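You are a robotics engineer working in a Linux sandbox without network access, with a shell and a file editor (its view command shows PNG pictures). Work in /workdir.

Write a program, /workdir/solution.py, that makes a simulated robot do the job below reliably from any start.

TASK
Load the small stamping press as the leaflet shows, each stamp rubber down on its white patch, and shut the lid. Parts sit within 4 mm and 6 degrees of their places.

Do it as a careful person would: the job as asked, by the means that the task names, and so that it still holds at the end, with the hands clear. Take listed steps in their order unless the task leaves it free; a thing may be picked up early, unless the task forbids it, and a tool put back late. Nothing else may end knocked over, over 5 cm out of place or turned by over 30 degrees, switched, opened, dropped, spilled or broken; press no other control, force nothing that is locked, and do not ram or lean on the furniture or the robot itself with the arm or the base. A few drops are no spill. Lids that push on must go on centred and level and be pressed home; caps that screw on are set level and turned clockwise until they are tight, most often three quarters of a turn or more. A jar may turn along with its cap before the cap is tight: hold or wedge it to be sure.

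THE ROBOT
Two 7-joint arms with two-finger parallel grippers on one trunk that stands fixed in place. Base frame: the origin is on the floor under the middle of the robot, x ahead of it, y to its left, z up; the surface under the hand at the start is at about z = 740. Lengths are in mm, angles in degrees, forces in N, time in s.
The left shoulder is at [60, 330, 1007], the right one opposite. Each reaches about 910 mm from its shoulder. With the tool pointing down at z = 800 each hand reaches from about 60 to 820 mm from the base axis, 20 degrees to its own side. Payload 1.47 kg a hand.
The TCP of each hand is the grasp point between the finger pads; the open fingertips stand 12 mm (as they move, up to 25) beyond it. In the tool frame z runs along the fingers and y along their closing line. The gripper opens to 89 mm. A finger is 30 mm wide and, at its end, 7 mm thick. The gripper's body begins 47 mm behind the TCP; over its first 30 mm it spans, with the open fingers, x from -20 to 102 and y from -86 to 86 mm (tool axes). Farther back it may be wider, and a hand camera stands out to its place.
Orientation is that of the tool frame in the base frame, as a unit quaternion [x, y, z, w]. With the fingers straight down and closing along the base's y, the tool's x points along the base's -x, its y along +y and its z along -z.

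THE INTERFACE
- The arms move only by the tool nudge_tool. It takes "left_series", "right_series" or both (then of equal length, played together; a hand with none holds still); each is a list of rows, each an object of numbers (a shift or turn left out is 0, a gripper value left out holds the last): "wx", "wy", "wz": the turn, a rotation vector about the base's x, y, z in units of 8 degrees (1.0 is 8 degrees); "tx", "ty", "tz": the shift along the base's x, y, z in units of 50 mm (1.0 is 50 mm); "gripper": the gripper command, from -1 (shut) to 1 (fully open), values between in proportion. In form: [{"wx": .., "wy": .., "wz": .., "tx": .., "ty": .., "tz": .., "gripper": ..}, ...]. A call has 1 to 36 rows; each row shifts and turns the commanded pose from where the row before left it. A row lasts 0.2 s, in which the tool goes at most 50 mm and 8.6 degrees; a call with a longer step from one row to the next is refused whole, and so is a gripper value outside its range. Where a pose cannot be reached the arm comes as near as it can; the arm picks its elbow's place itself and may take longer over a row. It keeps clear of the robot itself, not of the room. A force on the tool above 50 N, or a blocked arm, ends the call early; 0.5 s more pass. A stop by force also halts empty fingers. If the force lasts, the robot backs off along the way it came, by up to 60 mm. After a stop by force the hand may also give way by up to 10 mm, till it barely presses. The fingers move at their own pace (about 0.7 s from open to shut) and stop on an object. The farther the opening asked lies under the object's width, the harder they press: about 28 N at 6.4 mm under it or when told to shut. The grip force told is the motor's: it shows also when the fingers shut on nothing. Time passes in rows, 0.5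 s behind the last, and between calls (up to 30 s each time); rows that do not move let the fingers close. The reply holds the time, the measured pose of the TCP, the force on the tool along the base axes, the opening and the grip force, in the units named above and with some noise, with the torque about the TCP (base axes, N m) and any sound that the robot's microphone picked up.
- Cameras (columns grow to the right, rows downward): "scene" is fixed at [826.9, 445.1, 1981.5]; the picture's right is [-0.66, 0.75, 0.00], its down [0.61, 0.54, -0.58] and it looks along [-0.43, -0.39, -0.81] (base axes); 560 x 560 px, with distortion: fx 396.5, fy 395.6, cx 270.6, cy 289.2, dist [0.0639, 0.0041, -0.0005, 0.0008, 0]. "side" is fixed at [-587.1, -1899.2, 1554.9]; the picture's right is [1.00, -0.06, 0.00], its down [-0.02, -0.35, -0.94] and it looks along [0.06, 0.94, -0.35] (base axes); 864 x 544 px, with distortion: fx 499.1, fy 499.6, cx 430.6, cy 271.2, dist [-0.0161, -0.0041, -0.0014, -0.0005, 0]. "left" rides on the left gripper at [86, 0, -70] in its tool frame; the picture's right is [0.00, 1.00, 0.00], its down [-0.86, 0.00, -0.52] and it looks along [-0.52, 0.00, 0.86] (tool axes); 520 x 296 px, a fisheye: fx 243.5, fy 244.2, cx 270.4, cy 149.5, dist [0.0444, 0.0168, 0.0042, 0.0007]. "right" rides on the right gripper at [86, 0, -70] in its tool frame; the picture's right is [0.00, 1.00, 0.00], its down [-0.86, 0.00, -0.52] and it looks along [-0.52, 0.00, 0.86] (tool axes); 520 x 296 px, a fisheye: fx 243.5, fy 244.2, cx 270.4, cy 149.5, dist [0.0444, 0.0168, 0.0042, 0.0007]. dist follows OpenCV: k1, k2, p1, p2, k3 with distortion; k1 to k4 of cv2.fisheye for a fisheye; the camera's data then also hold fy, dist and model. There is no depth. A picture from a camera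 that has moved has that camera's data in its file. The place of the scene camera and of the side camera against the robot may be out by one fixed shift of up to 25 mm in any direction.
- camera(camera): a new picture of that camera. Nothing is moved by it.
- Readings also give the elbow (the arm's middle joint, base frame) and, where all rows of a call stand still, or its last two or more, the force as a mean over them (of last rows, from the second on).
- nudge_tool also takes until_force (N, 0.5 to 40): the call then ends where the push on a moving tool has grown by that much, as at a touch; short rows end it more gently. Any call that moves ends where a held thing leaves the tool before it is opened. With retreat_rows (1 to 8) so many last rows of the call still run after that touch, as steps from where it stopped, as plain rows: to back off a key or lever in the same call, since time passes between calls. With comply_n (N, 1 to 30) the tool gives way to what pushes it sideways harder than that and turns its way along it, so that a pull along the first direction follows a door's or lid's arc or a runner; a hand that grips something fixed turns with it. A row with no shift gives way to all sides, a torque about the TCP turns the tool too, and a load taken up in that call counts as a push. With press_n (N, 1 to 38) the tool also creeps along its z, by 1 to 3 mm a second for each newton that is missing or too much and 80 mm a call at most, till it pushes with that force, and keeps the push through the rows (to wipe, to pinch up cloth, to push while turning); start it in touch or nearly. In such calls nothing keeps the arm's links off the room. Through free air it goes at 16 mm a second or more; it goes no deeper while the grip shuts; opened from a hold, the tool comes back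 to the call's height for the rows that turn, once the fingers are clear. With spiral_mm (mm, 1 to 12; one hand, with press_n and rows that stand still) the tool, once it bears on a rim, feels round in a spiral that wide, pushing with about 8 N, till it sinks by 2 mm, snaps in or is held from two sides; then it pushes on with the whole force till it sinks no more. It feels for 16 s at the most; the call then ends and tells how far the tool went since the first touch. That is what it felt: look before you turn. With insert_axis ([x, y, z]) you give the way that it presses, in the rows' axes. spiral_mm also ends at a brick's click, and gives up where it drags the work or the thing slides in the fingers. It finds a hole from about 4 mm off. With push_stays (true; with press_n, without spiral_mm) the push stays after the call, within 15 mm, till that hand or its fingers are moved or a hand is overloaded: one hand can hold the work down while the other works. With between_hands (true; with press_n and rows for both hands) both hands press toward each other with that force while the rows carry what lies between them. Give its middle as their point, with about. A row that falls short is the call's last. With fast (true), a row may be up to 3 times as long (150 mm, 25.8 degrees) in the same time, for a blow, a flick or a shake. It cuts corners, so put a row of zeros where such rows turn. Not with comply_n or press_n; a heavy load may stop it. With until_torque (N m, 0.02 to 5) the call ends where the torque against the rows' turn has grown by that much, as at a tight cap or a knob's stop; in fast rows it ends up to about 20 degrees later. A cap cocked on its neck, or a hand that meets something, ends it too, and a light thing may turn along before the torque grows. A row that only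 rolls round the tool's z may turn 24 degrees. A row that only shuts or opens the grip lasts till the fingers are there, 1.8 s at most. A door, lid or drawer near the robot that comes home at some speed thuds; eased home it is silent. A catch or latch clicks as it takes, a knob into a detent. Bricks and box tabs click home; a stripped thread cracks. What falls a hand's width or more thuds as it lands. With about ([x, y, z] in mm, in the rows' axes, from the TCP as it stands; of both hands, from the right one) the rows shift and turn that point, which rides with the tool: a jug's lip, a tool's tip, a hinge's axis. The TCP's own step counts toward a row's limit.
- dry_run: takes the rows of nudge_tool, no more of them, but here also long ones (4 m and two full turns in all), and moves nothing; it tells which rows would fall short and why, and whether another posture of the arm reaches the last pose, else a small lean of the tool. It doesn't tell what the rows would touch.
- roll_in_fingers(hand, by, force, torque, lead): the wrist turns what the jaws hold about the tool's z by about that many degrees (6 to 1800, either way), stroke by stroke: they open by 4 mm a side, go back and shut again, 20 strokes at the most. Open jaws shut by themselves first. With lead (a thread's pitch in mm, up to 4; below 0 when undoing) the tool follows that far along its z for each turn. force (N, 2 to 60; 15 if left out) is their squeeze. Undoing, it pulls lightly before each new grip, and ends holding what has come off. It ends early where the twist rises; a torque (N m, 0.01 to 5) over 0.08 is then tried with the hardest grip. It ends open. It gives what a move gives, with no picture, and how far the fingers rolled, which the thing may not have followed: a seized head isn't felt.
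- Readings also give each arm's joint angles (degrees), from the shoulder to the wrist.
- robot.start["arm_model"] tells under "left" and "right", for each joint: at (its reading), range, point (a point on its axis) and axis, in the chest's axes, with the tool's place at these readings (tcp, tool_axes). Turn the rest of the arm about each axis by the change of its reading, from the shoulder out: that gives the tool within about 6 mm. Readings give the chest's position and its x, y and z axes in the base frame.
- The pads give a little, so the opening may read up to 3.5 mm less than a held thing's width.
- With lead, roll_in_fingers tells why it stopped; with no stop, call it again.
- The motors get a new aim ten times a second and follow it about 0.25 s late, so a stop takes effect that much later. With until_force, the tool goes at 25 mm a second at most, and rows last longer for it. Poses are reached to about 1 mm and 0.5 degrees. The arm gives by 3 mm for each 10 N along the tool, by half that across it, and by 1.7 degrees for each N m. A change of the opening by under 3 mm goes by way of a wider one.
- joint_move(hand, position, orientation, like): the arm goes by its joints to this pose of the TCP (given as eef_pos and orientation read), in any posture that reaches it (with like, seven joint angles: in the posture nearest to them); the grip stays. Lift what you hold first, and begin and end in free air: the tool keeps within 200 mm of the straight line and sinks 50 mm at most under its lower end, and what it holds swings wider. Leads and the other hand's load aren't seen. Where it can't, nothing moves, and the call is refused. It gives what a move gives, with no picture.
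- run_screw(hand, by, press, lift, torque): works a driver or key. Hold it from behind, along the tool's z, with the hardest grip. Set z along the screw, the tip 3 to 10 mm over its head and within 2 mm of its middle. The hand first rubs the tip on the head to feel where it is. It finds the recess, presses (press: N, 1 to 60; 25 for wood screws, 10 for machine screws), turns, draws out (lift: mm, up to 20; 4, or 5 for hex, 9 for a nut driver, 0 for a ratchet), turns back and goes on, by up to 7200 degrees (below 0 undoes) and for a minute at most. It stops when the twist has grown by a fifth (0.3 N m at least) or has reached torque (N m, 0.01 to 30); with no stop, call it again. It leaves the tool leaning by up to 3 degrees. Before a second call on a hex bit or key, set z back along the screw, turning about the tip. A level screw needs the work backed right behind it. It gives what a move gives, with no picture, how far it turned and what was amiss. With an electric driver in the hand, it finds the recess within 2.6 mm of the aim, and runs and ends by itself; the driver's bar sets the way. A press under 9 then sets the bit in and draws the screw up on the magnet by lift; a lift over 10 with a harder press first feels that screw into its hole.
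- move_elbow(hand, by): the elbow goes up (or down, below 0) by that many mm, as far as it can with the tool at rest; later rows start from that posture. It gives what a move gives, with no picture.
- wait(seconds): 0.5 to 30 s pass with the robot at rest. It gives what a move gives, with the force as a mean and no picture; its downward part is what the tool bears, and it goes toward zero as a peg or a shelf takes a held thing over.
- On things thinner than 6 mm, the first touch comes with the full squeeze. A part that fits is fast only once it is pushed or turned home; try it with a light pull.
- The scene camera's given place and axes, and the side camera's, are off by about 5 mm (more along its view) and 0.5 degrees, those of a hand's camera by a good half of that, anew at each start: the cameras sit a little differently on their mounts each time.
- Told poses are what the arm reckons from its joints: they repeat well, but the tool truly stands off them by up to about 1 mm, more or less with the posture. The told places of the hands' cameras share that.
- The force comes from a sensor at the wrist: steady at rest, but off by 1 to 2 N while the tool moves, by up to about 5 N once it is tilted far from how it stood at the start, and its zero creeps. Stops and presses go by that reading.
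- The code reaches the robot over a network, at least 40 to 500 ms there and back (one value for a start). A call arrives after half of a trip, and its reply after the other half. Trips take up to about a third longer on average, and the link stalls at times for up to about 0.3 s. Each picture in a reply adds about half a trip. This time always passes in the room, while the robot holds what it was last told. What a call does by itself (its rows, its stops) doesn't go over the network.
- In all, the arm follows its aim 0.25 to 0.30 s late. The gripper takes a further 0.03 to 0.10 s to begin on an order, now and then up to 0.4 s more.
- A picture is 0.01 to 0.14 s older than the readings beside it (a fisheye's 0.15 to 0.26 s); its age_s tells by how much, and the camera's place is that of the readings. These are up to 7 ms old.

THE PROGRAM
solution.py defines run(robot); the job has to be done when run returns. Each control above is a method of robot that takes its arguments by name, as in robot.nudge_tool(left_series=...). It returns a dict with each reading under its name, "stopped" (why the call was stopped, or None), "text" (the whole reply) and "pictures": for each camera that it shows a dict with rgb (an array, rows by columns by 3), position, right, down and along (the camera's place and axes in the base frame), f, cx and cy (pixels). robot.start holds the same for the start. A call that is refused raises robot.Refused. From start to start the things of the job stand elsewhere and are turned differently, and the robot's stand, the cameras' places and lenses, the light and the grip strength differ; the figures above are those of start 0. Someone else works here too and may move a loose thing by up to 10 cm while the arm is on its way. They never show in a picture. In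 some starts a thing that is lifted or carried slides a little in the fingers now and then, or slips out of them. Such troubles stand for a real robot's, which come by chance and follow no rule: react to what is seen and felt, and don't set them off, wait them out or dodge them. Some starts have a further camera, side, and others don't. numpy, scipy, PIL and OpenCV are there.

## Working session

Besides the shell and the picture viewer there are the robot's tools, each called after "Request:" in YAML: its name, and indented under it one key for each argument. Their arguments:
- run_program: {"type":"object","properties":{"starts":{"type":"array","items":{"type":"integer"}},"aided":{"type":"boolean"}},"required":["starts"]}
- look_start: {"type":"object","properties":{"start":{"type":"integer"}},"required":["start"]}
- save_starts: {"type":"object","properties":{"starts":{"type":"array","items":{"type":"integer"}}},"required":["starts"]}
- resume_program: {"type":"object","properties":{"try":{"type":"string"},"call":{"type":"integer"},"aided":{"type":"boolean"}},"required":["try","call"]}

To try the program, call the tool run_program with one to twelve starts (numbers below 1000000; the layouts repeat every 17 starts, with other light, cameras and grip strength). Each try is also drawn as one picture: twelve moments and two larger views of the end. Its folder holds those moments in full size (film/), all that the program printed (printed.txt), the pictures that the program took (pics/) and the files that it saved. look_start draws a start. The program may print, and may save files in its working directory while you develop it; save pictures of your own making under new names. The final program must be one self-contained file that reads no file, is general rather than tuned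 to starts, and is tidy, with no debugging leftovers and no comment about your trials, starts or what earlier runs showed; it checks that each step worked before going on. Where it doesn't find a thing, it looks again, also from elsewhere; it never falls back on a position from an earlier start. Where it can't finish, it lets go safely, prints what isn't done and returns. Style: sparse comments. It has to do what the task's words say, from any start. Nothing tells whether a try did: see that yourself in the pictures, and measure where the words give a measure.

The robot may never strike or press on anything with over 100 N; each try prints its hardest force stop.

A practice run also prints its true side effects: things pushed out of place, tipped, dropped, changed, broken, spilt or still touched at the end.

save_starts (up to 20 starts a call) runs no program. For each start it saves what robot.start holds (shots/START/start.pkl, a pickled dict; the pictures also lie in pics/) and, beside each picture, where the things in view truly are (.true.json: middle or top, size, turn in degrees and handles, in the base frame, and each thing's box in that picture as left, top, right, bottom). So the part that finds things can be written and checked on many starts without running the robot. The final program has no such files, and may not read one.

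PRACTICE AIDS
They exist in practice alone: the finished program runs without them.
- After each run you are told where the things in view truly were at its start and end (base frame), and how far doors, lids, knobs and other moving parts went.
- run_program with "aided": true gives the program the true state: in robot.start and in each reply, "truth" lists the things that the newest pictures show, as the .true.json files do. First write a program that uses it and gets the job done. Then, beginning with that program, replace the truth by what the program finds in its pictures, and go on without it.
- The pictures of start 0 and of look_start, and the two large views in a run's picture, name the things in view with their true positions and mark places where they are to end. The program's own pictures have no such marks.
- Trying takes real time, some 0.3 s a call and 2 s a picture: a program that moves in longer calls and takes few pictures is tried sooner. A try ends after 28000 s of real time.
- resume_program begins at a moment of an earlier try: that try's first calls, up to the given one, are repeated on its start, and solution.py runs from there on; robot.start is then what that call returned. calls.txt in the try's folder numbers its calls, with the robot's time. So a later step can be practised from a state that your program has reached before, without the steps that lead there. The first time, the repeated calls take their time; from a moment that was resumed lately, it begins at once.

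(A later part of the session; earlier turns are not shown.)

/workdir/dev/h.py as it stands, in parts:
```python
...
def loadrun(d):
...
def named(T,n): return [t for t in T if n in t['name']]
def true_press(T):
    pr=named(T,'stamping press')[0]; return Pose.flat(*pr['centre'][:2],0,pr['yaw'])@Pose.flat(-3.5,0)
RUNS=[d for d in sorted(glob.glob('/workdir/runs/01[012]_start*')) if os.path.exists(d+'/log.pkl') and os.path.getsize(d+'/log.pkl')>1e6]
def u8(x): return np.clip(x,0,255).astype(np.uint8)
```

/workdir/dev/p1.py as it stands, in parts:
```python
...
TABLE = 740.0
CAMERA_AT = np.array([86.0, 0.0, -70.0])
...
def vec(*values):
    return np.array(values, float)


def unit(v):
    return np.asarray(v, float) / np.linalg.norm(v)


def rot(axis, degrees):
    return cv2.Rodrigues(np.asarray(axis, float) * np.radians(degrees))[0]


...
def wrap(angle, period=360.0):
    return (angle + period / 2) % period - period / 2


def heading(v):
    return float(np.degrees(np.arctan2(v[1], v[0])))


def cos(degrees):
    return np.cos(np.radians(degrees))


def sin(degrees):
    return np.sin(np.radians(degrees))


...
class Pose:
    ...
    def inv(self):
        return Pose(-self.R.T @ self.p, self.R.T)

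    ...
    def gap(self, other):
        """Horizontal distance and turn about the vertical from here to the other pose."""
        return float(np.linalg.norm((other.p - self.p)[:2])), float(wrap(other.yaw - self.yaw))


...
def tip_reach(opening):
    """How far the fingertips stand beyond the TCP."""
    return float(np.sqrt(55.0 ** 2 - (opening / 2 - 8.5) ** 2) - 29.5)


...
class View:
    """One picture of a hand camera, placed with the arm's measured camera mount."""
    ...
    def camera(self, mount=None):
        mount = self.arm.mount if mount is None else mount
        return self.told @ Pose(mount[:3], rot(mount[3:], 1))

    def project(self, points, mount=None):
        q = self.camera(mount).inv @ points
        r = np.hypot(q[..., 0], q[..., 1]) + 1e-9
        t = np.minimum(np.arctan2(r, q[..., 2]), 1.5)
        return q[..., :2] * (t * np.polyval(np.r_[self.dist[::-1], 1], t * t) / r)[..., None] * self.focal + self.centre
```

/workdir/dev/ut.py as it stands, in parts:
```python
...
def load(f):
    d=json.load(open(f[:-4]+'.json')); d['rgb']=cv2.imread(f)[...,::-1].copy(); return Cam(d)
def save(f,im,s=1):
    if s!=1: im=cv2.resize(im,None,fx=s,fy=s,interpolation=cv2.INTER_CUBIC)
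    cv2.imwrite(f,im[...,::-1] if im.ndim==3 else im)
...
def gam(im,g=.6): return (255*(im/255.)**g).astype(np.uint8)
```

View /workdir/v/a.png

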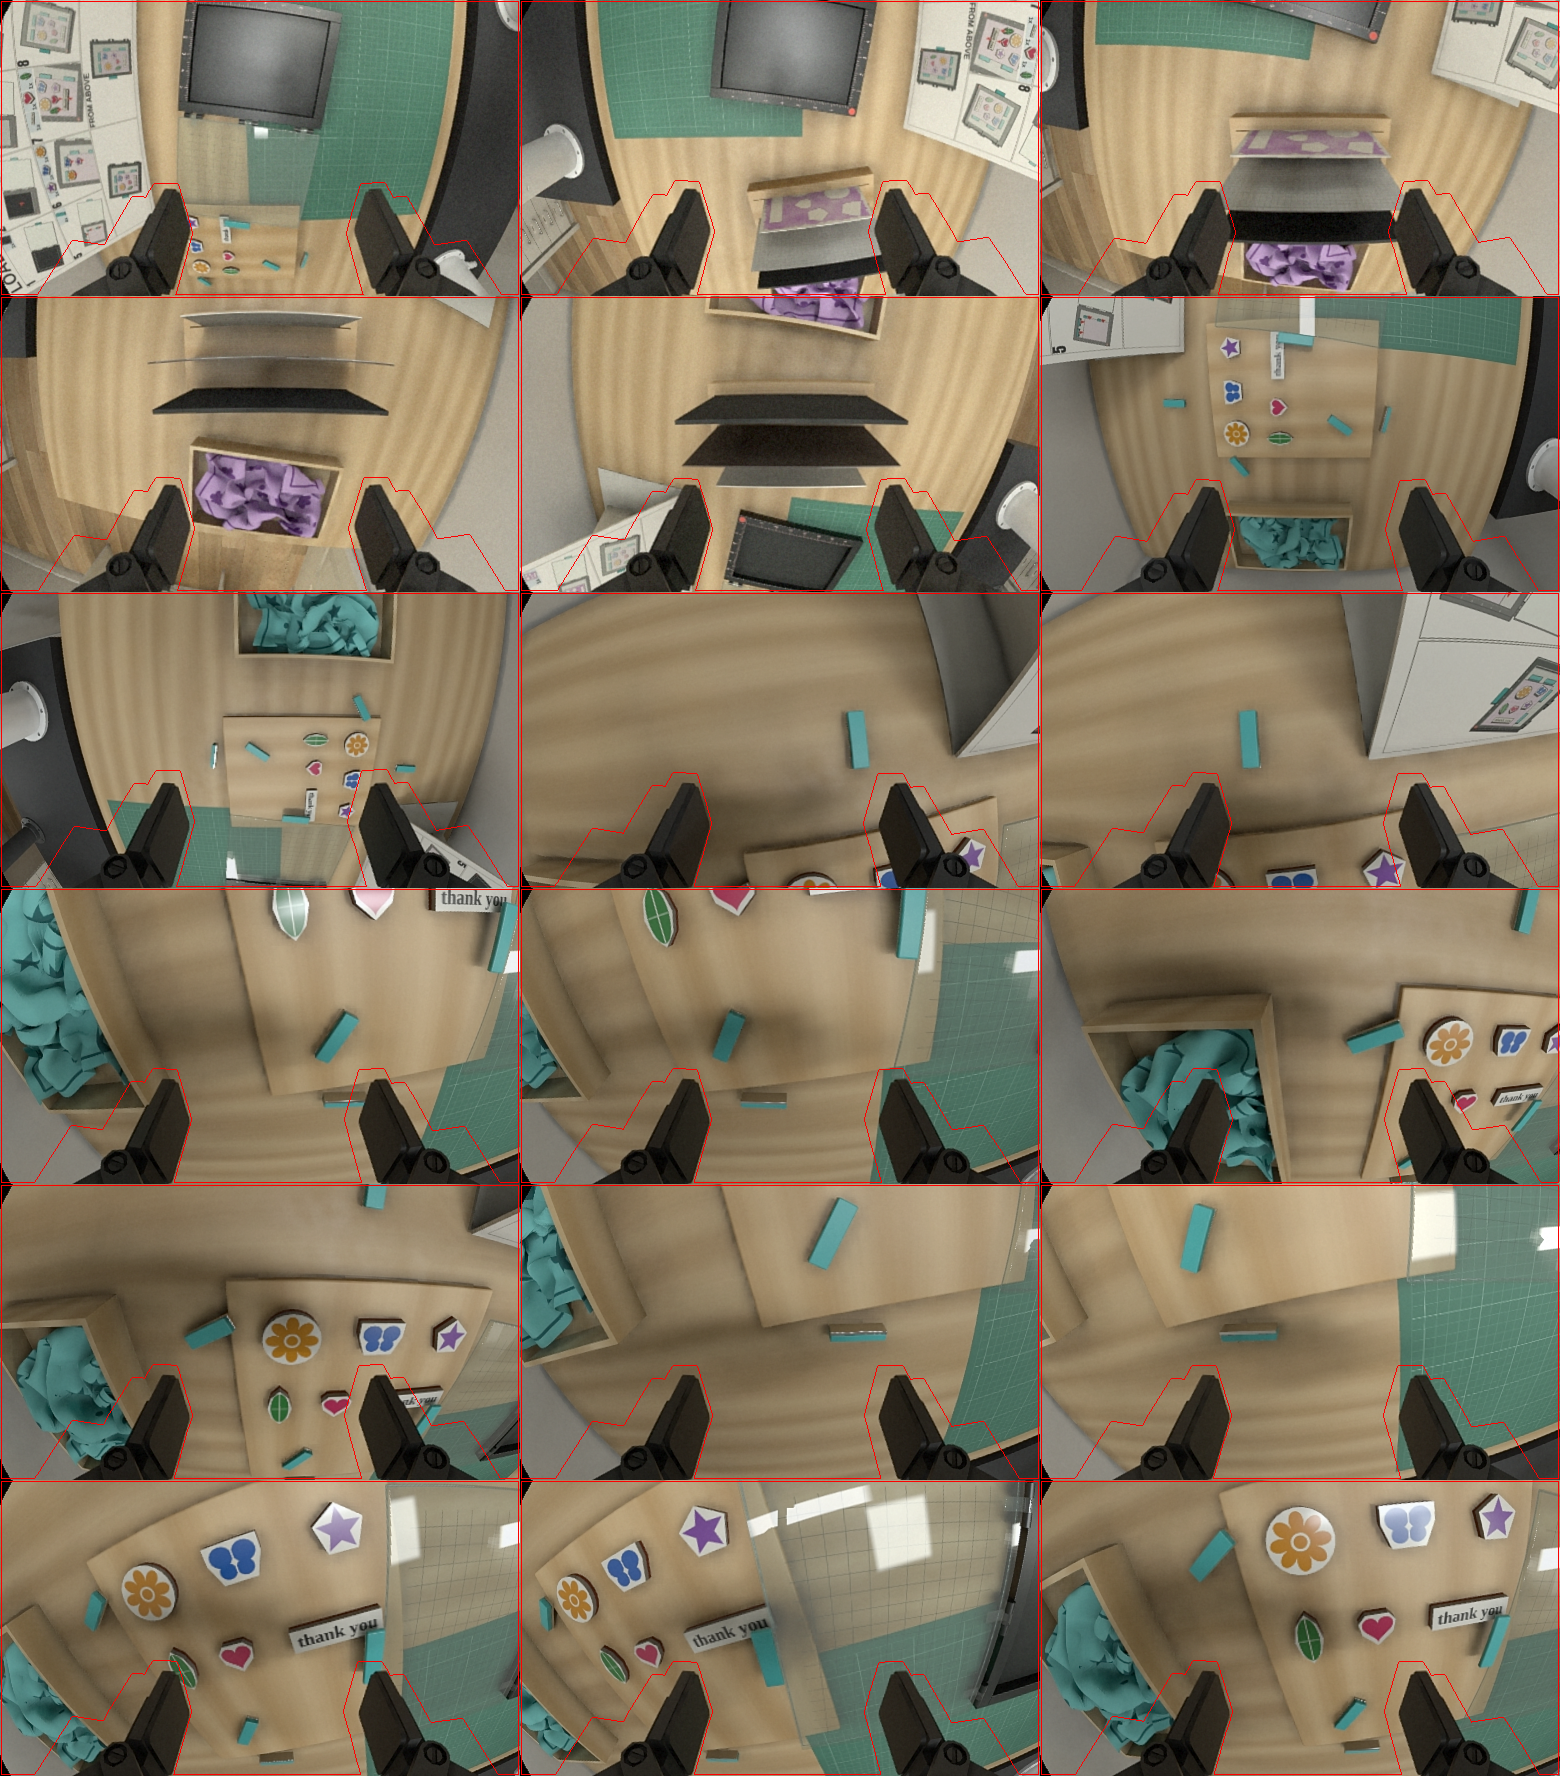

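```bash
cd /workdir; cat > dev/p2a.py <<'EOF'

    def ray(self, pixels):
        flat = (np.asarray(pixels, float) - self.centre) / self.focal
        t = r = np.linalg.norm(flat, axis=-1, keepdims=True) + 1e-9
        for _ in range(8):
            t = r / np.polyval(np.r_[self.dist[::-1], 1], t * t)
        return np.concatenate([flat / r * np.sin(t), np.cos(t)], -1) @ self.camera().R.T

    def onto(self, pixels, height):
        rays, eye = self.ray(pixels), self.camera().p
        return eye + rays * (height - eye[2]) / np.minimum(rays[..., 2:], -1e-3)

    @cached_property
    def clear(self):
        """1 where the picture is not hidden by the hand's own fingers."""
        mask = np.ones(self.rgb.shape[:2], np.uint8)
        inner, tip = self.opening / 2 - 0.5, tip_reach(self.opening) + 1
        for sign in (-1, 1):
            for width, near, far in ((9, tip - 14, tip), (16, tip - 44, tip - 11), (22, tip - 75, tip - 44)):
                grid = np.mgrid[-16:16:3j, inner:inner + width:3j, near:far:4j].reshape(3, -1).T * (1, sign, 1)
                cv2.fillConvexPoly(mask, cv2.convexHull(np.int32(self.project(self.tool @ grid))), 0)
        return cv2.erode(mask, np.ones((3, 3)), borderValue=0).astype(np.float32)

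    @cached_property
    def logs(self):
        """Logarithms of the colours, without the camera's cast."""
        return np.log(cv2.GaussianBlur(self.rgb, (0, 0), 0.6) * self.arm.gain + 12).astype(np.float32)

    @cached_property
    def hue(self):
        """Red over green and blue over green."""
        return self.logs[..., ::2] - self.logs[..., 1:2]

    def read(self, pixels, image):
        """The image's values at the pixels, and which of them can be seen."""
        shape, n = pixels.shape[:-1], pixels.size // 2
        at = np.pad(pixels.reshape(-1, 2), ((0, 1024 - n % 1024), (0, 0))).reshape(-1, 1024, 2).astype(np.float32)
        values, clear = (cv2.remap(i, at, None, cv2.INTER_LINEAR).reshape(-1, *i.shape[2:])[:n] for i in (image, self.clear))
        return values.reshape(shape + image.shape[2:]), clear.reshape(shape) > 0.99

    def sample(self, points, image):
        return self.read(self.project(points), image)
EOF
cat > dev/p2.py <<'EOF'


def ramp(value, low, high):
    return np.clip((value - low) / (high - low), 0, 1).astype(np.float32)


def wooden(view):
    return (np.abs(view.hue - (0.18, -0.29)) < (0.1, 0.14)).all(-1).astype(np.float32)


def grey(view):
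    return ramp(np.linalg.norm(view.hue - (0.01, -0.04), axis=-1), 0.2, 0.12)


def teal(view):
    return ramp(view.hue[..., 1] - 0.35 * view.hue[..., 0], 0.03, 0.2) * ramp(view.hue[..., 0], -0.1, -0.3)


def red(view):
    return ramp(view.hue[..., 0], 0.3, 0.6) * ramp(view.hue[..., 1], -0.4, -0.25)


def lilac(view):
    return ramp(view.hue.min(-1), 0.0, 0.1)


def plane(middle, half, step, height):
    """A level grid of points; x runs along the columns and y along the rows."""
    xs, ys = (middle[i] + np.arange(-half[i], half[i] + step / 2, step) for i in (0, 1))
    return np.stack(np.broadcast_arrays(xs, ys[:, None], float(height)), -1)


def blobs(mask):
    labels = ndimage.label(mask)[0]
    return [np.argwhere(labels[box] == i + 1) + (box[0].start, box[1].start)
            for i, box in enumerate(ndimage.find_objects(labels))]


def measure_cast(view):
    """Channel gains that give the table its usual colour."""
    colours, seen = view.sample(plane((520, 0), (280, 550), 8, TABLE), view.rgb)
    r, g, b = colours[seen].T
    wood = np.median(colours[seen][(r > 1.06 * g) & (g > 1.15 * b) & (g > 40)], axis=0)
    return vec(1.21, 1, 0.725) * wood[1] / wood


def nudged(pose, change):
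    return pose @ Pose(change[:3], rot(change[3:6], 1))


def line(a, b, outward, spacing):
    """Points along an edge, each with the edge's direction and the way out of the body."""
    a, b = np.asarray(a, float), np.asarray(b, float)
    n = max(3, int(np.linalg.norm(b - a) / spacing))
    points = a + np.outer((np.arange(n) + 1) / (n + 1), b - a)
    return np.stack(np.broadcast_arrays(points, unit(b - a), unit(outward)), 1)


def outline(half, eye, spacing, middle=(0, 0, 0), without=None):
    """Edges around those faces of a box that the eye sees, less the face whose normal is `without`."""
    half, eye = np.asarray(half, float), eye - middle
    faces = [s * axis for axis in (X, Y, Z) for s in (-1, 1)]
    shown = [eye @ f > np.abs(f) @ half and not np.array_equal(f, without) for f in faces]
    edges = [np.zeros((0, 3, 3))]
    for (f, f_shown), (g, g_shown) in itertools.permutations(zip(faces, shown), 2):
        if f_shown and not g_shown and f @ g == 0:
            centre, run = middle + (f + g) * half, np.cross(f, g) * half
            edges.append(line(centre - run, centre + run, g, spacing))
    return np.concatenate(edges)


def find_edges(view, pose, edges, image, reach, least):
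    """Looks across each edge for the step in the image: a fall on the way out, or any change of a colour image.
    Returns the edge points that have one, the pixels found and the picture's normals there."""
    at = view.project(pose @ edges[:, 0])
    along, out = (view.project(pose @ (edges[:, 0] + 0.5 * edges[:, i])) - at for i in (1, 2))
    along /= np.linalg.norm(along, axis=1, keepdims=True) + 1e-9
    normal = along[:, ::-1] * (1, -1)
    normal *= np.where((normal * out).sum(1) < 0, -1, 1)[:, None]
    offsets = np.arange(-reach - 1.5, reach + 1.6, 0.5)
    pixels = (at[:, None, None] + offsets[:, None, None] * normal[:, None, None]
              + np.arange(-1.5, 2)[:, None] * along[:, None, None])
    values, seen = view.read(pixels, image)
    profile = values.mean(2)
    step = profile[:, :-4] - profile[:, 4:]
    step, offsets = np.linalg.norm(step, axis=2) if step.ndim == 3 else step, offsets[2:-2]
    peak = (step[:, 1:-1] >= step[:, :-2]) & (step[:, 1:-1] > step[:, 2:])
    liking = np.where(peak, step[:, 1:-1], 0) * np.exp(-0.7 * (offsets[1:-1] / reach) ** 2)
    rows, k = np.arange(len(at)), liking.argmax(1) + 1
    before, top, after = (step[rows, k + i] for i in (-1, 0, 1))
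    offset = offsets[k] + 0.25 * (before - after) / np.minimum(before - 2 * top + after, -1e-6)
    visible = seen.all((1, 2))
    good = visible & (top > least) & (liking.max(1) > 0)
    return edges[good, 0], (at + offset[:, None] * normal)[good], normal[good], visible.sum()


def fit_marks(views, pose, marks, freedom, reaches, calibrate=False):
    """Moves the pose until the marks found in the views meet their points. `marks(view, pose, reach)` gives
    results as of find_edges. Returns the pose and the share of the visible marks that agree with it."""
    arm, start, change = views[0].arm, pose, np.zeros(6)
    spread = np.r_[np.maximum(freedom, 1e-3), [2.5] * 3 + [0.35] * 3 if calibrate else []]
    for reach in reaches:
        found = [(view, *result) for view in views for result in marks(view, pose, reach)]

        def misses(x):
            moved, mount = nudged(start, x), x[6:] if calibrate else None
            return np.concatenate([((view.project(moved @ points, mount) - pixels) * normals).sum(1)
                                   for view, points, pixels, normals, _ in found])

        def residuals(scaled):
            miss = misses(scaled * spread) / max(0.5, reach / 4)
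            return np.r_[np.sign(miss) * np.sqrt(np.log1p(miss ** 2)), scaled]

        x = np.r_[change, arm.mount if calibrate else []]
        x = least_squares(residuals, x / spread, max_nfev=12).x * spread
        change, pose = x[:6], nudged(start, x)
        if calibrate:
            arm.mount = x[6:]
    return pose, (np.abs(misses(x)) < 1.2).sum() / max(12, sum(f[-1] for f in found))


# ---------------------------------------------------------------- finding the press

FRAME, WELL, RIM, FLOOR = vec(91, 115), vec(76, 100), 758.0, 744.0
DOT = vec(-83.5, -107.5, RIM)


def spot_dot(view, pose, reach):
    patch = pose @ plane(DOT, (7 + reach, 7 + reach), 0.5, RIM)
    weight, seen = view.sample(patch, red(view))
    if not seen.all() or not 25 < weight.sum() / 4 < 160:
        return np.zeros((0, 3)), np.zeros((0, 2)), np.zeros((0, 2)), 0
    middle = view.project((patch * weight[..., None]).sum((0, 1)) / weight.sum())
    return np.tile(DOT, (12, 1)), np.tile(middle, (12, 1)), np.tile(np.eye(2), (6, 1)), 12


def press_marks(view, pose, reach):
    eye = pose.inv @ view.camera().p
    outer = outline((*FRAME, (RIM - TABLE) / 2), eye, 8, vec(0, 0, (RIM + TABLE) / 2))
    outer = outer[outer[:, 0, 0] < FRAME[0] - 1]
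    inner, well = [np.zeros((0, 3, 3))], np.r_[WELL, 0]
    for side in (X, -X, Y, -Y):
        if (side * well - eye) @ side > 0.25 * (eye[2] - RIM):
            middle, run = side * well + Z * RIM, np.cross(Z, side) * well
            inner.append(line(middle - run, middle + run, -side, 8))
    return [find_edges(view, pose, outer, view.logs, reach, 0.15), spot_dot(view, pose, reach),
            find_edges(view, pose, np.concatenate(inner), view.logs.mean(2), reach, 0.08)]


def find_press(views):
    """Tries a dark frame in every direction around each red dot."""
    rim, around = (np.concatenate([line((*a, RIM), (*b, RIM), Z, 12)[:, 0] for a, b in zip(c, np.roll(c, 1, 0))])
                   for c in ((FRAME + margin) * [(1, 1), (1, -1), (-1, -1), (-1, 1)] for margin in (-7, 14)))
    turns = np.array([rot(Z, yaw) for yaw in range(0, 360, 2)])
    greys, best = [grey(view) * (view.logs.mean(2) < np.percentile(view.logs, 70)) for view in views], (0.5, None)
    for view in views:
        for blob in blobs(red(view) * view.clear > 0.3):
            dot = view.onto(blob.mean(0)[::-1], RIM)
            if not 3 <= len(blob) < 400 or not 150 < dot[0] < 1000 or abs(dot[1]) > 700:
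                continue
            shares = []
            for ring in (rim, around):
                points = dot + (ring - DOT) @ turns.transpose(0, 2, 1)
                values, seen = np.array([v.sample(points, g) for v, g in zip(views, greys)]).swapaxes(0, 1)
                shares.append((values * seen).sum((0, 2)) / np.maximum(seen.sum((0, 2)), 0.7 * len(ring)))
            score = shares[0] - shares[1]
            if score.max() > best[0]:
                R = turns[score.argmax()]
                best = score.max(), Pose(dot - R @ DOT, R)
    return best[1]
EOF
cat > /tmp/a.py <<'EOF'
exec(open('/workdir/dev/h.py').read())
def starts(d,arms):
    out=[]
    for s in ('left','right'):
        import json
        p=json.load(open(f'{d}/pics/000_{s}.json')); p['rgb']=cv2.imread(f'{d}/pics/000_{s}.png')[...,::-1]
        R=np.array([p['right'],p['down'],p['along']]).T@np.array([[0,1,0],[-0.8556,0,-0.5176],[-0.5176,0,0.8556]])
        v=View(p,arms[s],Pose(np.array(p['position'])-R@CAMERA_AT,R),88.8); v.tag='start'; out.append(v); arms[s].gain=measure_cast(v)
    return out
if __name__=='__main__':
  for d in RUNS:
    arms,views,T=loadrun(d); S=starts(d,arms); P=true_press(T); t=time.time()
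    c=find_press(S+[v for v in views if v.tag=='survey'][:2]); c0=find_press(S)
    print(d[-8:],arms['left'].gain,arms['right'].gain,'coarse',c and (c.p-P.p,round(wrap(c.yaw-P.yaw),1)),c0 and np.round(c0.gap(P),1),round(time.time()-t,1))
    for s in ('right','left'):
        t=time.time()
        p,q=fit_marks([v for v in views if v.tag in('press','survey') and v.arm.side==s],c,press_marks,(20,20,0,0,0,5),(8,4,2,2),True)
        print('   ',s,P.inv@p.p,round(wrap(p.yaw-P.yaw),2),arms[s].mount,round(q,2),round(time.time()-t,1))
EOF
sed -n 2,9p /tmp/a.py >> dev/h.py; python3 /tmp/a.py
```

```text
_start11 [0.98 1.   1.  ] [0.98 1.   1.05] coarse (array([-4.96, -1.58,  0.  ]), -1.0) [2.8 1. ] 0.3
    right [ 0.57 -0.33 -0.  ] 0.21 [-0.56  1.92 -5.14  0.48  0.21  0.11] 0.98 0.5
    left [ 1.64  0.99 -0.  ] 0.03 [ 0.3   7.31  0.5   0.63  0.08 -0.17] 0.93 0.6
0_start2 [1.03 1.   0.97] [1.01 1.   1.  ] coarse (array([0.45, 3.57, 0.  ]), -1.0) [1.8 1. ] 0.2
    right [ 0.53  0.17 -0.  ] -0.24 [-1.37 -0.43 -2.62 -0.13  0.07  0.17] 0.92 0.5
    left [ 1.8   0.34 -0.  ] 0.18 [-0.57  0.88 -5.39 -0.16  0.16 -0.28] 0.96 0.5
_start22 [1.03 1.   0.95] [1.   1.   0.99] coarse (array([-1.14, -6.54,  0.  ]), 0.0) [6.6 0. ] 0.2
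    right [-0.16 -0.01 -0.  ] 0.27 [-0.07  1.17 -8.48 -0.06  0.18  0.07] 0.96 0.6
    left [-0.23  0.75 -0.  ] 0.2 [ 0.03  3.61 -4.62  0.48  0.01  0.01] 0.89 0.6
_start24 [0.98 1.   1.05] [0.96 1.   1.07] coarse (array([-8.69, -4.04,  0.  ]), -1.0) [9.6 1. ] 0.3
    right [-1.19  0.9  -0.  ] 0.05 [ 3.37  0.99 -8.78 -0.26 -0.11  0.37] 0.94 0.6
    left [14.26  0.21 -0.  ] 0.35 [-0.63 -0.15 -1.12 -0.06 -0.03 -0.17] 0.74 0.6
_start27 [0.97 1.   1.04] [1.   1.   1.01] coarse (array([1.58, 5.72, 0.  ]), -1.0) [5.9 1. ] 0.3
    right [ 0.9  -0.08 -0.  ] 0.3 [-1.93 -0.32 -1.16  0.15  0.22 -0.16] 0.91 0.6
    left [-0.25 -1.16 -0.  ] 0.42 [ 1.16  1.67 -2.45 -0.01  0.08 -0.02] 0.92 0.6
_start30 [1.02 1.   0.96] [1.03 1.   0.97] coarse (array([-5.31,  2.76,  0.  ]), 0.0) [6. 0.] 0.3
    right [-0.2   0.64  0.  ] 0.1 [-1.46  1.07  1.27 -0.49 -0.26 -0.11] 0.93 0.5
    left [-1.42  0.77 -0.  ] 0.24 [ 1.75 -1.94 -1.55  0.07  0.43 -0.38] 0.94 0.6
_start32 [1.05 1.   0.99] [1.03 1.   1.02] coarse (array([-2.51,  0.53,  0.  ]), 0.0) [4.4 0. ] 0.3
    right [-0.23  0.26 -0.  ] -0.55 [ 0.34  1.9  -7.06 -0.05 -0.13  0.3 ] 0.97 0.5
    left [-0.92 -0.36 -0.  ] -0.43 [-0.49  1.22 -2.08  0.24 -0.29  0.15] 0.96 0.6
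```

```bash
cd /workdir; python3 - <<'EOF'
s=open('dev/p2.py').read()
s=s.replace("if (side * well - eye) @ side > 0.25 * (eye[2] - RIM):","if reach < 5 and (side * well - eye) @ side > 0.25 * (eye[2] - RIM):")
open('dev/p2.py','w').write(s)
EOF
cat > /tmp/b.py <<'EOF'
exec(open('/workdir/dev/h.py').read())
from scipy.sparse import lil_matrix
data=[]
for d in RUNS:
    arms,views,T=loadrun(d); S=starts(d,arms); P=true_press(T)
    for s in ('right','left'):
        vs=[v for v in views if v.tag in('press','survey') and v.arm.side==s]
        p,q=fit_marks(vs,P,press_marks,(20,20,0,0,0,5),(6,4,2,2),True)
        data.append((p,arms[s].mount.copy(),[(v,k,*r) for v in vs for k,r in enumerate(press_marks(v,p,2)) if len(r[0])],P))
names='topx topy botx boty wellx- wellx+ welly dotx doty rimz botz pxouter pxinner'.split()
def adj(pts,k,g):
    pts=pts.copy()
    if k==0:
        top=pts[:,2]>RIM-.01; bot=pts[:,2]<TABLE+.01; ex=np.abs(pts[:,0])>FRAME[0]-.01; ey=np.abs(pts[:,1])>FRAME[1]-.01
        pts[:,0]+=np.sign(pts[:,0])*ex*np.where(top,g[0],g[2]); pts[:,1]+=np.sign(pts[:,1])*ey*np.where(top,g[1],g[3]); pts[:,2]+=top*g[9]+bot*g[10]
    elif k==1: pts+=(g[7],g[8],g[9])
    else:
        ex=np.abs(pts[:,0])>WELL[0]-.01; pts[:,0]+=ex*np.where(pts[:,0]<0,-g[4],g[4]); pts[:,1]+=np.sign(pts[:,1])*(~ex)*g[6]; pts[:,2]+=g[9]
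    return pts
def one(i,x,g):
    p,m,found,P=data[i]; pose=p@Pose.flat(x[0],x[1],0,x[2]); mount=x[3:]
    r=np.concatenate([((v.project(pose@adj(pts,k,g),mount)-px)*n).sum(1)+(g[11] if k==0 else g[12] if k==2 else 0) for v,k,pts,px,n,_ in found])/.5
    return np.r_[np.sign(r)*np.sqrt(np.log1p(r*r))*.3,mount/[2.5,2.5,2.5,.35,.35,.35]]
def res(x): return np.concatenate([one(i,x[13+9*i:22+9*i],x[:13]) for i in range(len(data))]+[x[:13]/np.array([3,3,3,3,3,3,3,3,3,.01,1,1,1])])
x0=np.r_[np.zeros(13),np.concatenate([np.r_[0,0,0,m] for _,m,_,_ in data])]
x=least_squares(res,x0,max_nfev=25).x
print(dict(zip(names,x[:13].round(2))))
for i,(p,m,f,P) in enumerate(data):
    y=x[13+9*i:22+9*i]; pose=p@Pose.flat(y[0],y[1],0,y[2]); print((P.inv@pose.p)[:2],round(wrap(pose.yaw-P.yaw),2),y[3:])
EOF
python3 /tmp/b.py
```

```text
{'topx': np.float64(-0.14), 'topy': np.float64(-0.14), 'botx': np.float64(0.22), 'boty': np.float64(-0.4), 'wellx-': np.float64(-0.71), 'wellx+': np.float64(0.0), 'welly': np.float64(-0.78), 'dotx': np.float64(0.37), 'doty': np.float64(0.31), 'rimz': np.float64(-0.0), 'botz': np.float64(1.02), 'pxouter': np.float64(-0.22), 'pxinner': np.float64(0.62)}
[ 0.82 -0.22] 0.06 [-0.34  0.38 -3.11  0.31  0.13  0.15]
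[1.82 0.85] 0.05 [ 0.28  4.36  2.46  0.12  0.05 -0.22]
[0.93 0.48] -0.08 [-1.71  0.2  -0.65  0.08  0.21 -0.05]
[2.13 0.39] -0.0 [-0.79  0.46 -3.27 -0.12  0.23 -0.12]
[-0.02 -0.26] 0.12 [-0.03  0.52 -6.48 -0.07  0.17  0.1 ]
[-0.2   0.54] 0.15 [-1.    1.23 -2.25  0.07  0.21  0.06]
[-0.82  1.05] 0.25 [ 2.96  0.88 -6.24 -0.18 -0.02  0.11]
[-1.43 -0.09] 0.1 [-1.06 -1.13 -0.11 -0.15 -0.02  0.02]
[ 0.82 -0.43] 0.27 [-1.39 -1.06  0.87  0.17  0.09 -0.14]
[-0.25 -1.24] 0.25 [ 0.84  0.68  0.15 -0.06  0.15  0.09]
[0.25 0.89] 0.03 [-1.85  1.64  3.16 -0.28 -0.17 -0.14]
[-0.98  1.13] -0.07 [ 1.76 -2.62  0.53  0.02  0.4  -0.12]
[-0.18  0.36] -0.21 [-1.09  0.91 -5.1  -0.12  0.23 -0.01]
[-0.66 -0.34] -0.12 [-1.01 -0.01  0.21  0.11 -0.17 -0.04]
```

```bash
cd /workdir; python3 - <<'EOF'
s=open('dev/p2.py').read()
s=s.replace("vec(91, 115), vec(76, 100), 758.0","vec(91, 115), vec(75, 99), 758.0").replace("vec(-83.5, -107.5, RIM)","vec(-83, -107, RIM)")
s=s.replace("outer, view.logs, reach, 0.15)","outer, view.rgb, reach, 14)").replace("view.logs.mean(2), reach, 0.08)","view.rgb.mean(2), reach, 6)")
open('dev/p2.py','w').write(s)
EOF
python3 /tmp/b.py; cat dev/e3.py | head -80
```

```text
{'topx': np.float64(-0.2), 'topy': np.float64(-0.11), 'botx': np.float64(0.0), 'boty': np.float64(0.05), 'wellx-': np.float64(0.49), 'wellx+': np.float64(-0.0), 'welly': np.float64(0.45), 'dotx': np.float64(-0.04), 'doty': np.float64(-0.2), 'rimz': np.float64(-0.0), 'botz': np.float64(1.02), 'pxouter': np.float64(-0.08), 'pxinner': np.float64(0.46)}
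[ 0.76 -0.24] 0.05 [-0.35  0.35 -3.22  0.32  0.14  0.15]
[1.72 0.84] 0.06 [ 0.29  4.41  2.54  0.15  0.04 -0.21]
[0.8  0.45] -0.1 [-1.64  0.2  -0.68  0.09  0.19 -0.01]
[2.03 0.39] 0.02 [-0.86  0.44 -3.39 -0.11  0.24 -0.12]
[2.46 3.32] 0.01 [ 0.87  0.28  0.78  0.11 -0.05  0.18]
[-0.2   0.49] 0.07 [-0.98  1.19 -2.04  0.06  0.2   0.1 ]
[-0.91  1.05] 0.18 [ 3.01  0.75 -6.33 -0.17 -0.03  0.18]
[-1.47 -0.04] 0.09 [-1.07 -1.44  0.05 -0.21 -0.02  0.02]
[ 0.74 -0.53] 0.25 [-1.35 -1.15  0.91  0.16  0.08 -0.13]
[-0.35 -1.3 ] 0.28 [ 0.76  0.58  0.16 -0.07  0.16  0.07]
[0.14 0.87] 0.09 [-1.9   1.47  3.16 -0.29 -0.15 -0.19]
[-1.05  1.11] -0.05 [ 1.62 -2.66  0.51  0.03  0.44 -0.12]
[-0.34  0.33] -0.2 [-1.1   0.83 -5.2  -0.11  0.22 -0.02]
[-0.77 -0.34] -0.09 [-1.21  0.38  0.23  0.19 -0.14 -0.02]
def run(robot):
    b=Bot(robot); h='right'
    T={t['name']:t for t in robot.start['truth']}
    P=rot(Z,T['small stamping press']['yaw']); lid=T['small press lid']; piv=np.array(lid['pivot']); H=np.array(lid['handles'][0])
    d=P[:,0]; ax=P[:,1]
    b.move('left',[300,560,1050])
    z=unit(d-Z); x=unit(d+Z); R=np.c_[x,np.cross(z,x),z]
    g=H+d*2.5
    def tcp(g,w=48): return g-Z*5+x*15-z*tip(w)
    r=jmove(b,h,tcp(g)+Z*80,R); print(brief(b,h,r)); grip(b,h,62); b.look(h)
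    r=jmove(b,'left',*aim(H-ax*160+[0,0,70]+d*30,H)); print(brief(b,'left',r)); b.look('left')
    r=b.move(h,tcp(g),R,step=5,until_force=3); print(brief(b,h,r)); b.look(h); b.look('left')
    r=grip(b,h,47); print(brief(b,h,r)); b.look(h); b.look('left')
    for a in list(range(8,178,10))+[178]:
        Q=rot(ax,-a)
        r=b.move(h,tcp(piv+Q@(g-piv)),R,step=8,turn=3,until_force=12); print(178-a,brief(b,h,r),truth(b,'lid')[0]['now'])
        if a in (48,88,138,178): b.look(h)
    r=grip(b,h,62); print(brief(b,h,r),truth(b,'lid')[0]['now']); b.look(h)
    r=grip(b,h,47)
    for a in list(range(168,87,-10)):
        Q=rot(ax,-a)
        r=b.move(h,tcp(piv+Q@(g-piv)),R,step=8,turn=3,until_force=12); print(178-a,brief(b,h,r),truth(b,'lid')[0]['now'])
    for a in (88,86,84,81,78,73):
        Q=rot(ax,-a)
        r=b.move(h,tcp(piv+Q@(g-piv)),R,step=8,turn=3,until_force=12); print(178-a,truth(b,'lid')[0]['now'])
        r=grip(b,h,62); robot.wait(seconds=3); n=truth(b,'lid')[0]['now']; print('released',n)
        if abs(n-178+a)>4: break
        grip(b,h,47)
```

```bash
cd /workdir; cat >> dev/p2.py <<'EOF'


# ---------------------------------------------------------------- finding the sheets in their holder

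SLOT = 746.0


@dataclass
class Sheet:
    """Its frame lies as the press's will: z is the face that ends up, and x points up while it stands in the holder."""
    name: str
    half: tuple
    rest: float
    face: callable
    back: callable


def black(view):
    return ramp(view.logs.mean(2) - np.percentile(view.logs, 70), -0.7, -1.0)


def lit_grey(view):
    return grey(view) * (1 - black(view))


def printed(view):
    return np.maximum(lilac(view), 0.5 * lit_grey(view))


PAD = Sheet("the foam pad", (74, 98, 2), FLOOR, black, black)
GRID = Sheet("the grid sheet", (74, 98, 1), FLOOR + 4, lit_grey, black)
CARD = Sheet("the card", (57, 81, 0.5), FLOOR + 6, printed, lambda view: 1 - black(view))


def upper_edges(views, height, length):
    """Straight edges of that length that all views show at that height, as poses with z across the edge."""
    middle, step = vec(600, -330), 2.0
    grid, found = plane(middle, (330, 330), step, height), []
    maps = [np.dstack(view.sample(grid, view.logs)).astype(np.float32) for view in views]
    for yaw in range(-48, 49, 3):
        turn = cv2.getRotationMatrix2D((165, 165), yaw, 1)
        steps, seen = [], []
        for image in (cv2.warpAffine(m, turn, m.shape[:2]) for m in maps):
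            step_size = np.linalg.norm(cv2.Sobel(cv2.blur(image[..., :3], (5, 1)), -1, 0, 1), axis=2) / 4
            steps.append(cv2.dilate(np.minimum(step_size, 0.4) / 0.4, np.ones((3, 1))))
            seen.append(cv2.erode(image[..., 3], np.ones((5, 5))) > 0.99)
        usable = np.sum(seen, 0) >= 2
        agreed = np.where(usable, np.nanmean(np.sort(np.where(seen, steps, 1), 0)[:2], 0), 0.4)
        n = int(length / step)
        score = 1.5 * cv2.blur(agreed, (n, 1)) - 0.5 * (n + 24) / 24 * (cv2.blur(agreed, (n + 24, 1)) - cv2.blur(agreed, (n, 1)) * n / (n + 24))
        for row, column in np.argwhere((score > 0.7) & (score == cv2.dilate(score, np.ones((11, 41))))):
            R = rot(Z, yaw)
            found.append((score[row, column], Pose(np.r_[middle, height] + R @ vec(column - 165, row - 165, 0) * step,
                                                   R @ np.c_[Z, X, Y])))
    return sorted(found, key=lambda f: -f[0])


def find_sheet(views, sheet):
    half = np.array(sheet.half, float)
    strip = plane((half[0] - 14, 0), (8, half[1] - 10), 4, 0)
    looks = [(view, sheet.face(view), sheet.back(view)) for view in views]

    def marks(view, pose, reach):
        edges = outline(half, pose.inv @ view.camera().p, 6)
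        top, sides = edges[edges[:, 2, 0] > -1], None
        return [find_edges(view, pose, edges[edges[:, 0, 0] > half[0] - 55], view.logs, reach, 0.12)]

    def likeness(pose):
        shares = []
        for view, face, back in looks:
            sight = unit(view.camera().p - pose @ (X * half[0])) @ pose.R[:, 2]
            values, seen = view.sample(pose @ strip, face if sight > 0 else back)
            if abs(sight) > 0.15 and seen.mean() > 0.3:
                shares.append(values[seen].mean())
        return min(shares, default=0)

    best = 0.0, None
    for score, edge in upper_edges(views, SLOT + 2 * half[0], 2 * half[1])[:40]:
        for flip in (0, 180):
            pose = edge @ Pose(-X * half[0], rot(X, flip))
            score_here = score * likeness(pose)
            if score_here > best[0]:
                best = score_here, pose
    if best[0] < 0.4:
        return None
    pose, share = fit_marks(views, best[1], marks, (1, 10, 10, 4, 0.7, 0.5), (8, 4, 2, 2))
    return pose, share, best[0]
EOF
cat > /tmp/a.py <<'EOF'
exec(open('/workdir/dev/h.py').read())
def calibrated(d):
    arms,views,T=loadrun(d); S=starts(d,arms)
    c=find_press(S+[v for v in views if v.tag=='survey'][:2]); P={}
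    for s in ('right','left'):
        P[s],q=fit_marks([v for v in views if v.tag in('press','survey') and v.arm.side==s],c,press_marks,(20,20,0,0,0,5),(12,8,4,2,2),True)
    return arms,views,T,S,P
if __name__=='__main__':
  for d in RUNS:
    arms,views,T,S,P=calibrated(d); print(d[-8:],[(true_press(T).inv@P[s].p)[:2] for s in P])
    rk=[v for v in views if v.tag=='rack']; sv=[v for v in views if v.tag=='survey' and v.arm.side=='right']+S[1:]
    for sh,n in ((PAD,'foam'),(GRID,'grid'),(CARD,'card')):
        t=named(T,n)[0]; G=Pose.flat(*t['centre'],t['yaw']); out=[]
        for vs in (sv,rk[::2],rk):
            if not vs: continue
            t0=time.time(); r=find_sheet(vs,sh)
            out.append(r and (G.inv@r[0].p,round(wrap(heading(r[0].R[:,2])-t['yaw']-180),1),round(r[1],2),round(r[2],2)))
        print('  ',n,str(out).replace('np.float64','').replace('array',''),round(time.time()-t0,1))
EOF
sed -n 2,7p /tmp/a.py >> dev/h.py; python3 /tmp/a.py
```

```text
_start11 [array([ 0.81, -0.25]), array([1.85, 0.82])]
   foam [(([ 2.77, 30.65,  0.03]), -179.4, (0.65), np.float32(0.89))] 0.9
   grid [(([-312.92,  106.7 ,   -0.74]), -173.7, (0.52), np.float32(0.99))] 0.8
   card [(([-300.  ,  192.3 ,   -0.09]), -155.8, (0.4), np.float32(1.16))] 0.9
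0_start2 [array([0.86, 0.45]), array([2.11, 0.35])]
   foam [(([ 2.42, -0.27, -0.3 ]), -178.6, (0.86), np.float32(1.21))] 0.8
   grid [(([39.12, -0.04, -0.74]), -179.0, (0.88), np.float32(1.21))] 0.8
   card [(([-288.94,  146.36,    0.46]), -142.1, (0.54), np.float32(1.15))] 0.9
_start22 [array([2.62, 3.32]), array([-0.11,  0.44])]
   foam [(([  9.69, -12.74,  -0.45]), -179.4, (0.75), np.float32(0.74)), (([ 2.64,  2.51, -3.21]), 179.7, (0.71), np.float32(1.05)), (([ 2.41, -1.06, -3.68]), 0.4, (0.61), np.float32(1.2))] 0.8
   grid [(([-401.81,  177.31,   -0.6 ]), 33.3, (0.26), np.float32(1.03)), None, (([ 3.83, -0.12, -4.41]), 0.1, (0.75), np.float32(1.25))] 0.8
   card [(([-183.93, -156.96,   -0.19]), 168.6, (0.45), np.float32(1.29)), (([146.56,  -5.15,  -0.01]), -15.1, (0.46), np.float32(1.13)), (([-95.2 , 301.09,  -0.36]), 7.8, (0.19), np.float32(0.94))] 0.8
_start24 [array([-0.89,  1.03]), array([-1.36, -0.01])]
   foam [None, (([ 0.07, -0.89,  0.66]), 179.8, (0.94), np.float32(1.11)), (([-0.3 , -0.87,  0.68]), 179.8, (0.88), np.float32(1.22))] 0.8
   grid [(([-190.49,  256.73,   -0.56]), 164.1, (0.42), np.float32(0.99)), None, (([ 2.02,  1.62, -0.44]), -0.3, (0.74), np.float32(1.35))] 0.8
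   card [(([-178.06,  294.75,    0.01]), -174.1, (0.42), np.float32(1.14)), (([159.37, -18.69,   1.62]), -11.0, (0.48), np.float32(1.14)), (([0.59, 0.15, 0.03]), -0.2, (0.84), np.float32(1.01))] 0.9
_start27 [array([ 0.78, -0.56]), array([15.58, -1.24])]
   foam [(([ 3.21, -1.91, -0.26]), -178.4, (0.68), np.float32(0.81)), (([ 1.53, -1.46, -0.7 ]), -179.6, (0.85), np.float32(1.1)), (([-1.14, -1.3 ,  0.31]), 180.0, (0.72), np.float32(1.3))] 0.8
   grid [(([-279.41,  130.75,   -0.71]), -163.2, (0.37), np.float32(0.93)), None, (([-0.91,  2.76, -0.07]), -0.0, (0.73), np.float32(1.32))] 0.8
   card [(([-277.66,  164.28,   -0.27]), -138.7, (0.39), np.float32(1.19)), (([-0.63,  0.27,  0.03]), 0.2, (0.85), np.float32(0.87)), (([144.85,  84.91,   1.25]), -156.0, (0.47), np.float32(1.0))] 0.9
_start30 [array([0.23, 0.87]), array([-0.98,  1.11])]
   foam [None, (([ 0.41,  0.73, -2.7 ]), 179.8, (0.83), np.float32(1.14)), (([-0.28,  0.58, -0.01]), 179.9, (0.87), np.float32(1.22))] 0.8
   grid [(([-282.12,  123.43,    0.38]), 55.9, (0.28), np.float32(0.88)), None, (([ 0.11, -0.87, -0.21]), -0.1, (0.82), np.float32(1.4))] 0.8
   card [(([-239.08,  151.76,   -0.39]), -150.8, (0.35), np.float32(1.15)), (([161.93,   9.55,   0.69]), 12.3, (0.67), np.float32(1.07)), (([ 0.66, -0.7 , -0.39]), -0.1, (0.89), np.float32(0.99))] 0.8
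_start32 [array([-0.33,  0.32]), array([-0.68, -0.27])]
   foam [(([-0.34, 22.58, -0.74]), -179.6, (0.69), np.float32(1.15)), (([-1.27,  2.18, -1.91]), 179.4, (0.85), np.float32(1.09)), (([-1.69,  0.56,  0.76]), 180.0, (0.88), np.float32(1.17))] 0.7
   grid [(([ 40.83, -22.68,  -0.77]), -179.5, (0.69), np.float32(1.15)), None, (([-0.19, -1.52, -0.59]), 0.0, (0.71), np.float32(1.31))] 0.8
   card [(([ 81.43, -18.  ,   1.02]), 179.5, (0.42), np.float32(1.24)), (([161.87,  -7.62,   0.13]), -11.4, (0.43), np.float32(1.13)), (([164.8 ,  -7.37,  -1.52]), 171.3, (0.56), np.float32(0.96))] 0.9
```

```bash
cd /workdir; cat > /tmp/a.py <<'EOF'
exec(open('/workdir/dev/h.py').read())
ims=[]
for d in RUNS[2:]:
    arms,views,T,S,P=calibrated(d); rk=[v for v in views if v.tag=='rack']
    t=named(T,'grid')[0]; G=Pose.flat(*t['centre'],t['yaw'])
    print([(round(float(s),2),(G.inv@p.p)[:2]) for s,p in upper_edges(rk[::2],894,196)[:4]])
    if d[-2:] in('22','24','27'):
      for v in rk[::2]:
        ims+=[gam(u8(v.rgb),.7),u8(np.dstack([lilac(v),lit_grey(v),black(v)])*255)]
save('v/a.png',grid(ims,4),.75)
EOF
python3 /tmp/a.py
```

```text
[(1.1, array([ 41.66, -23.79])), (1.1, array([ 41.66, -21.79])), (1.1, array([ 41.66, -19.79])), (1.1, array([ 41.66, -17.79]))]
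[(1.11, array([ 45.54, -22.57])), (1.11, array([ 45.57, -20.57])), (1.11, array([ 45.61, -18.57])), (1.11, array([ 45.64, -16.57]))]
[(1.1, array([ 43.18, -20.07])), (1.1, array([ 43.18, -18.07])), (1.1, array([ 43.18, -16.07])), (1.1, array([ 43.18, -14.07]))]
[(1.14, array([ 45.74, -12.61])), (1.14, array([ 45.74, -10.61])), (1.14, array([45.74, -8.61])), (1.14, array([45.74, -6.61]))]
[(1.12, array([ 45.96, -15.86])), (1.12, array([ 45.96, -13.86])), (1.12, array([ 45.96, -11.86])), (1.12, array([45.96, -9.86]))]
```

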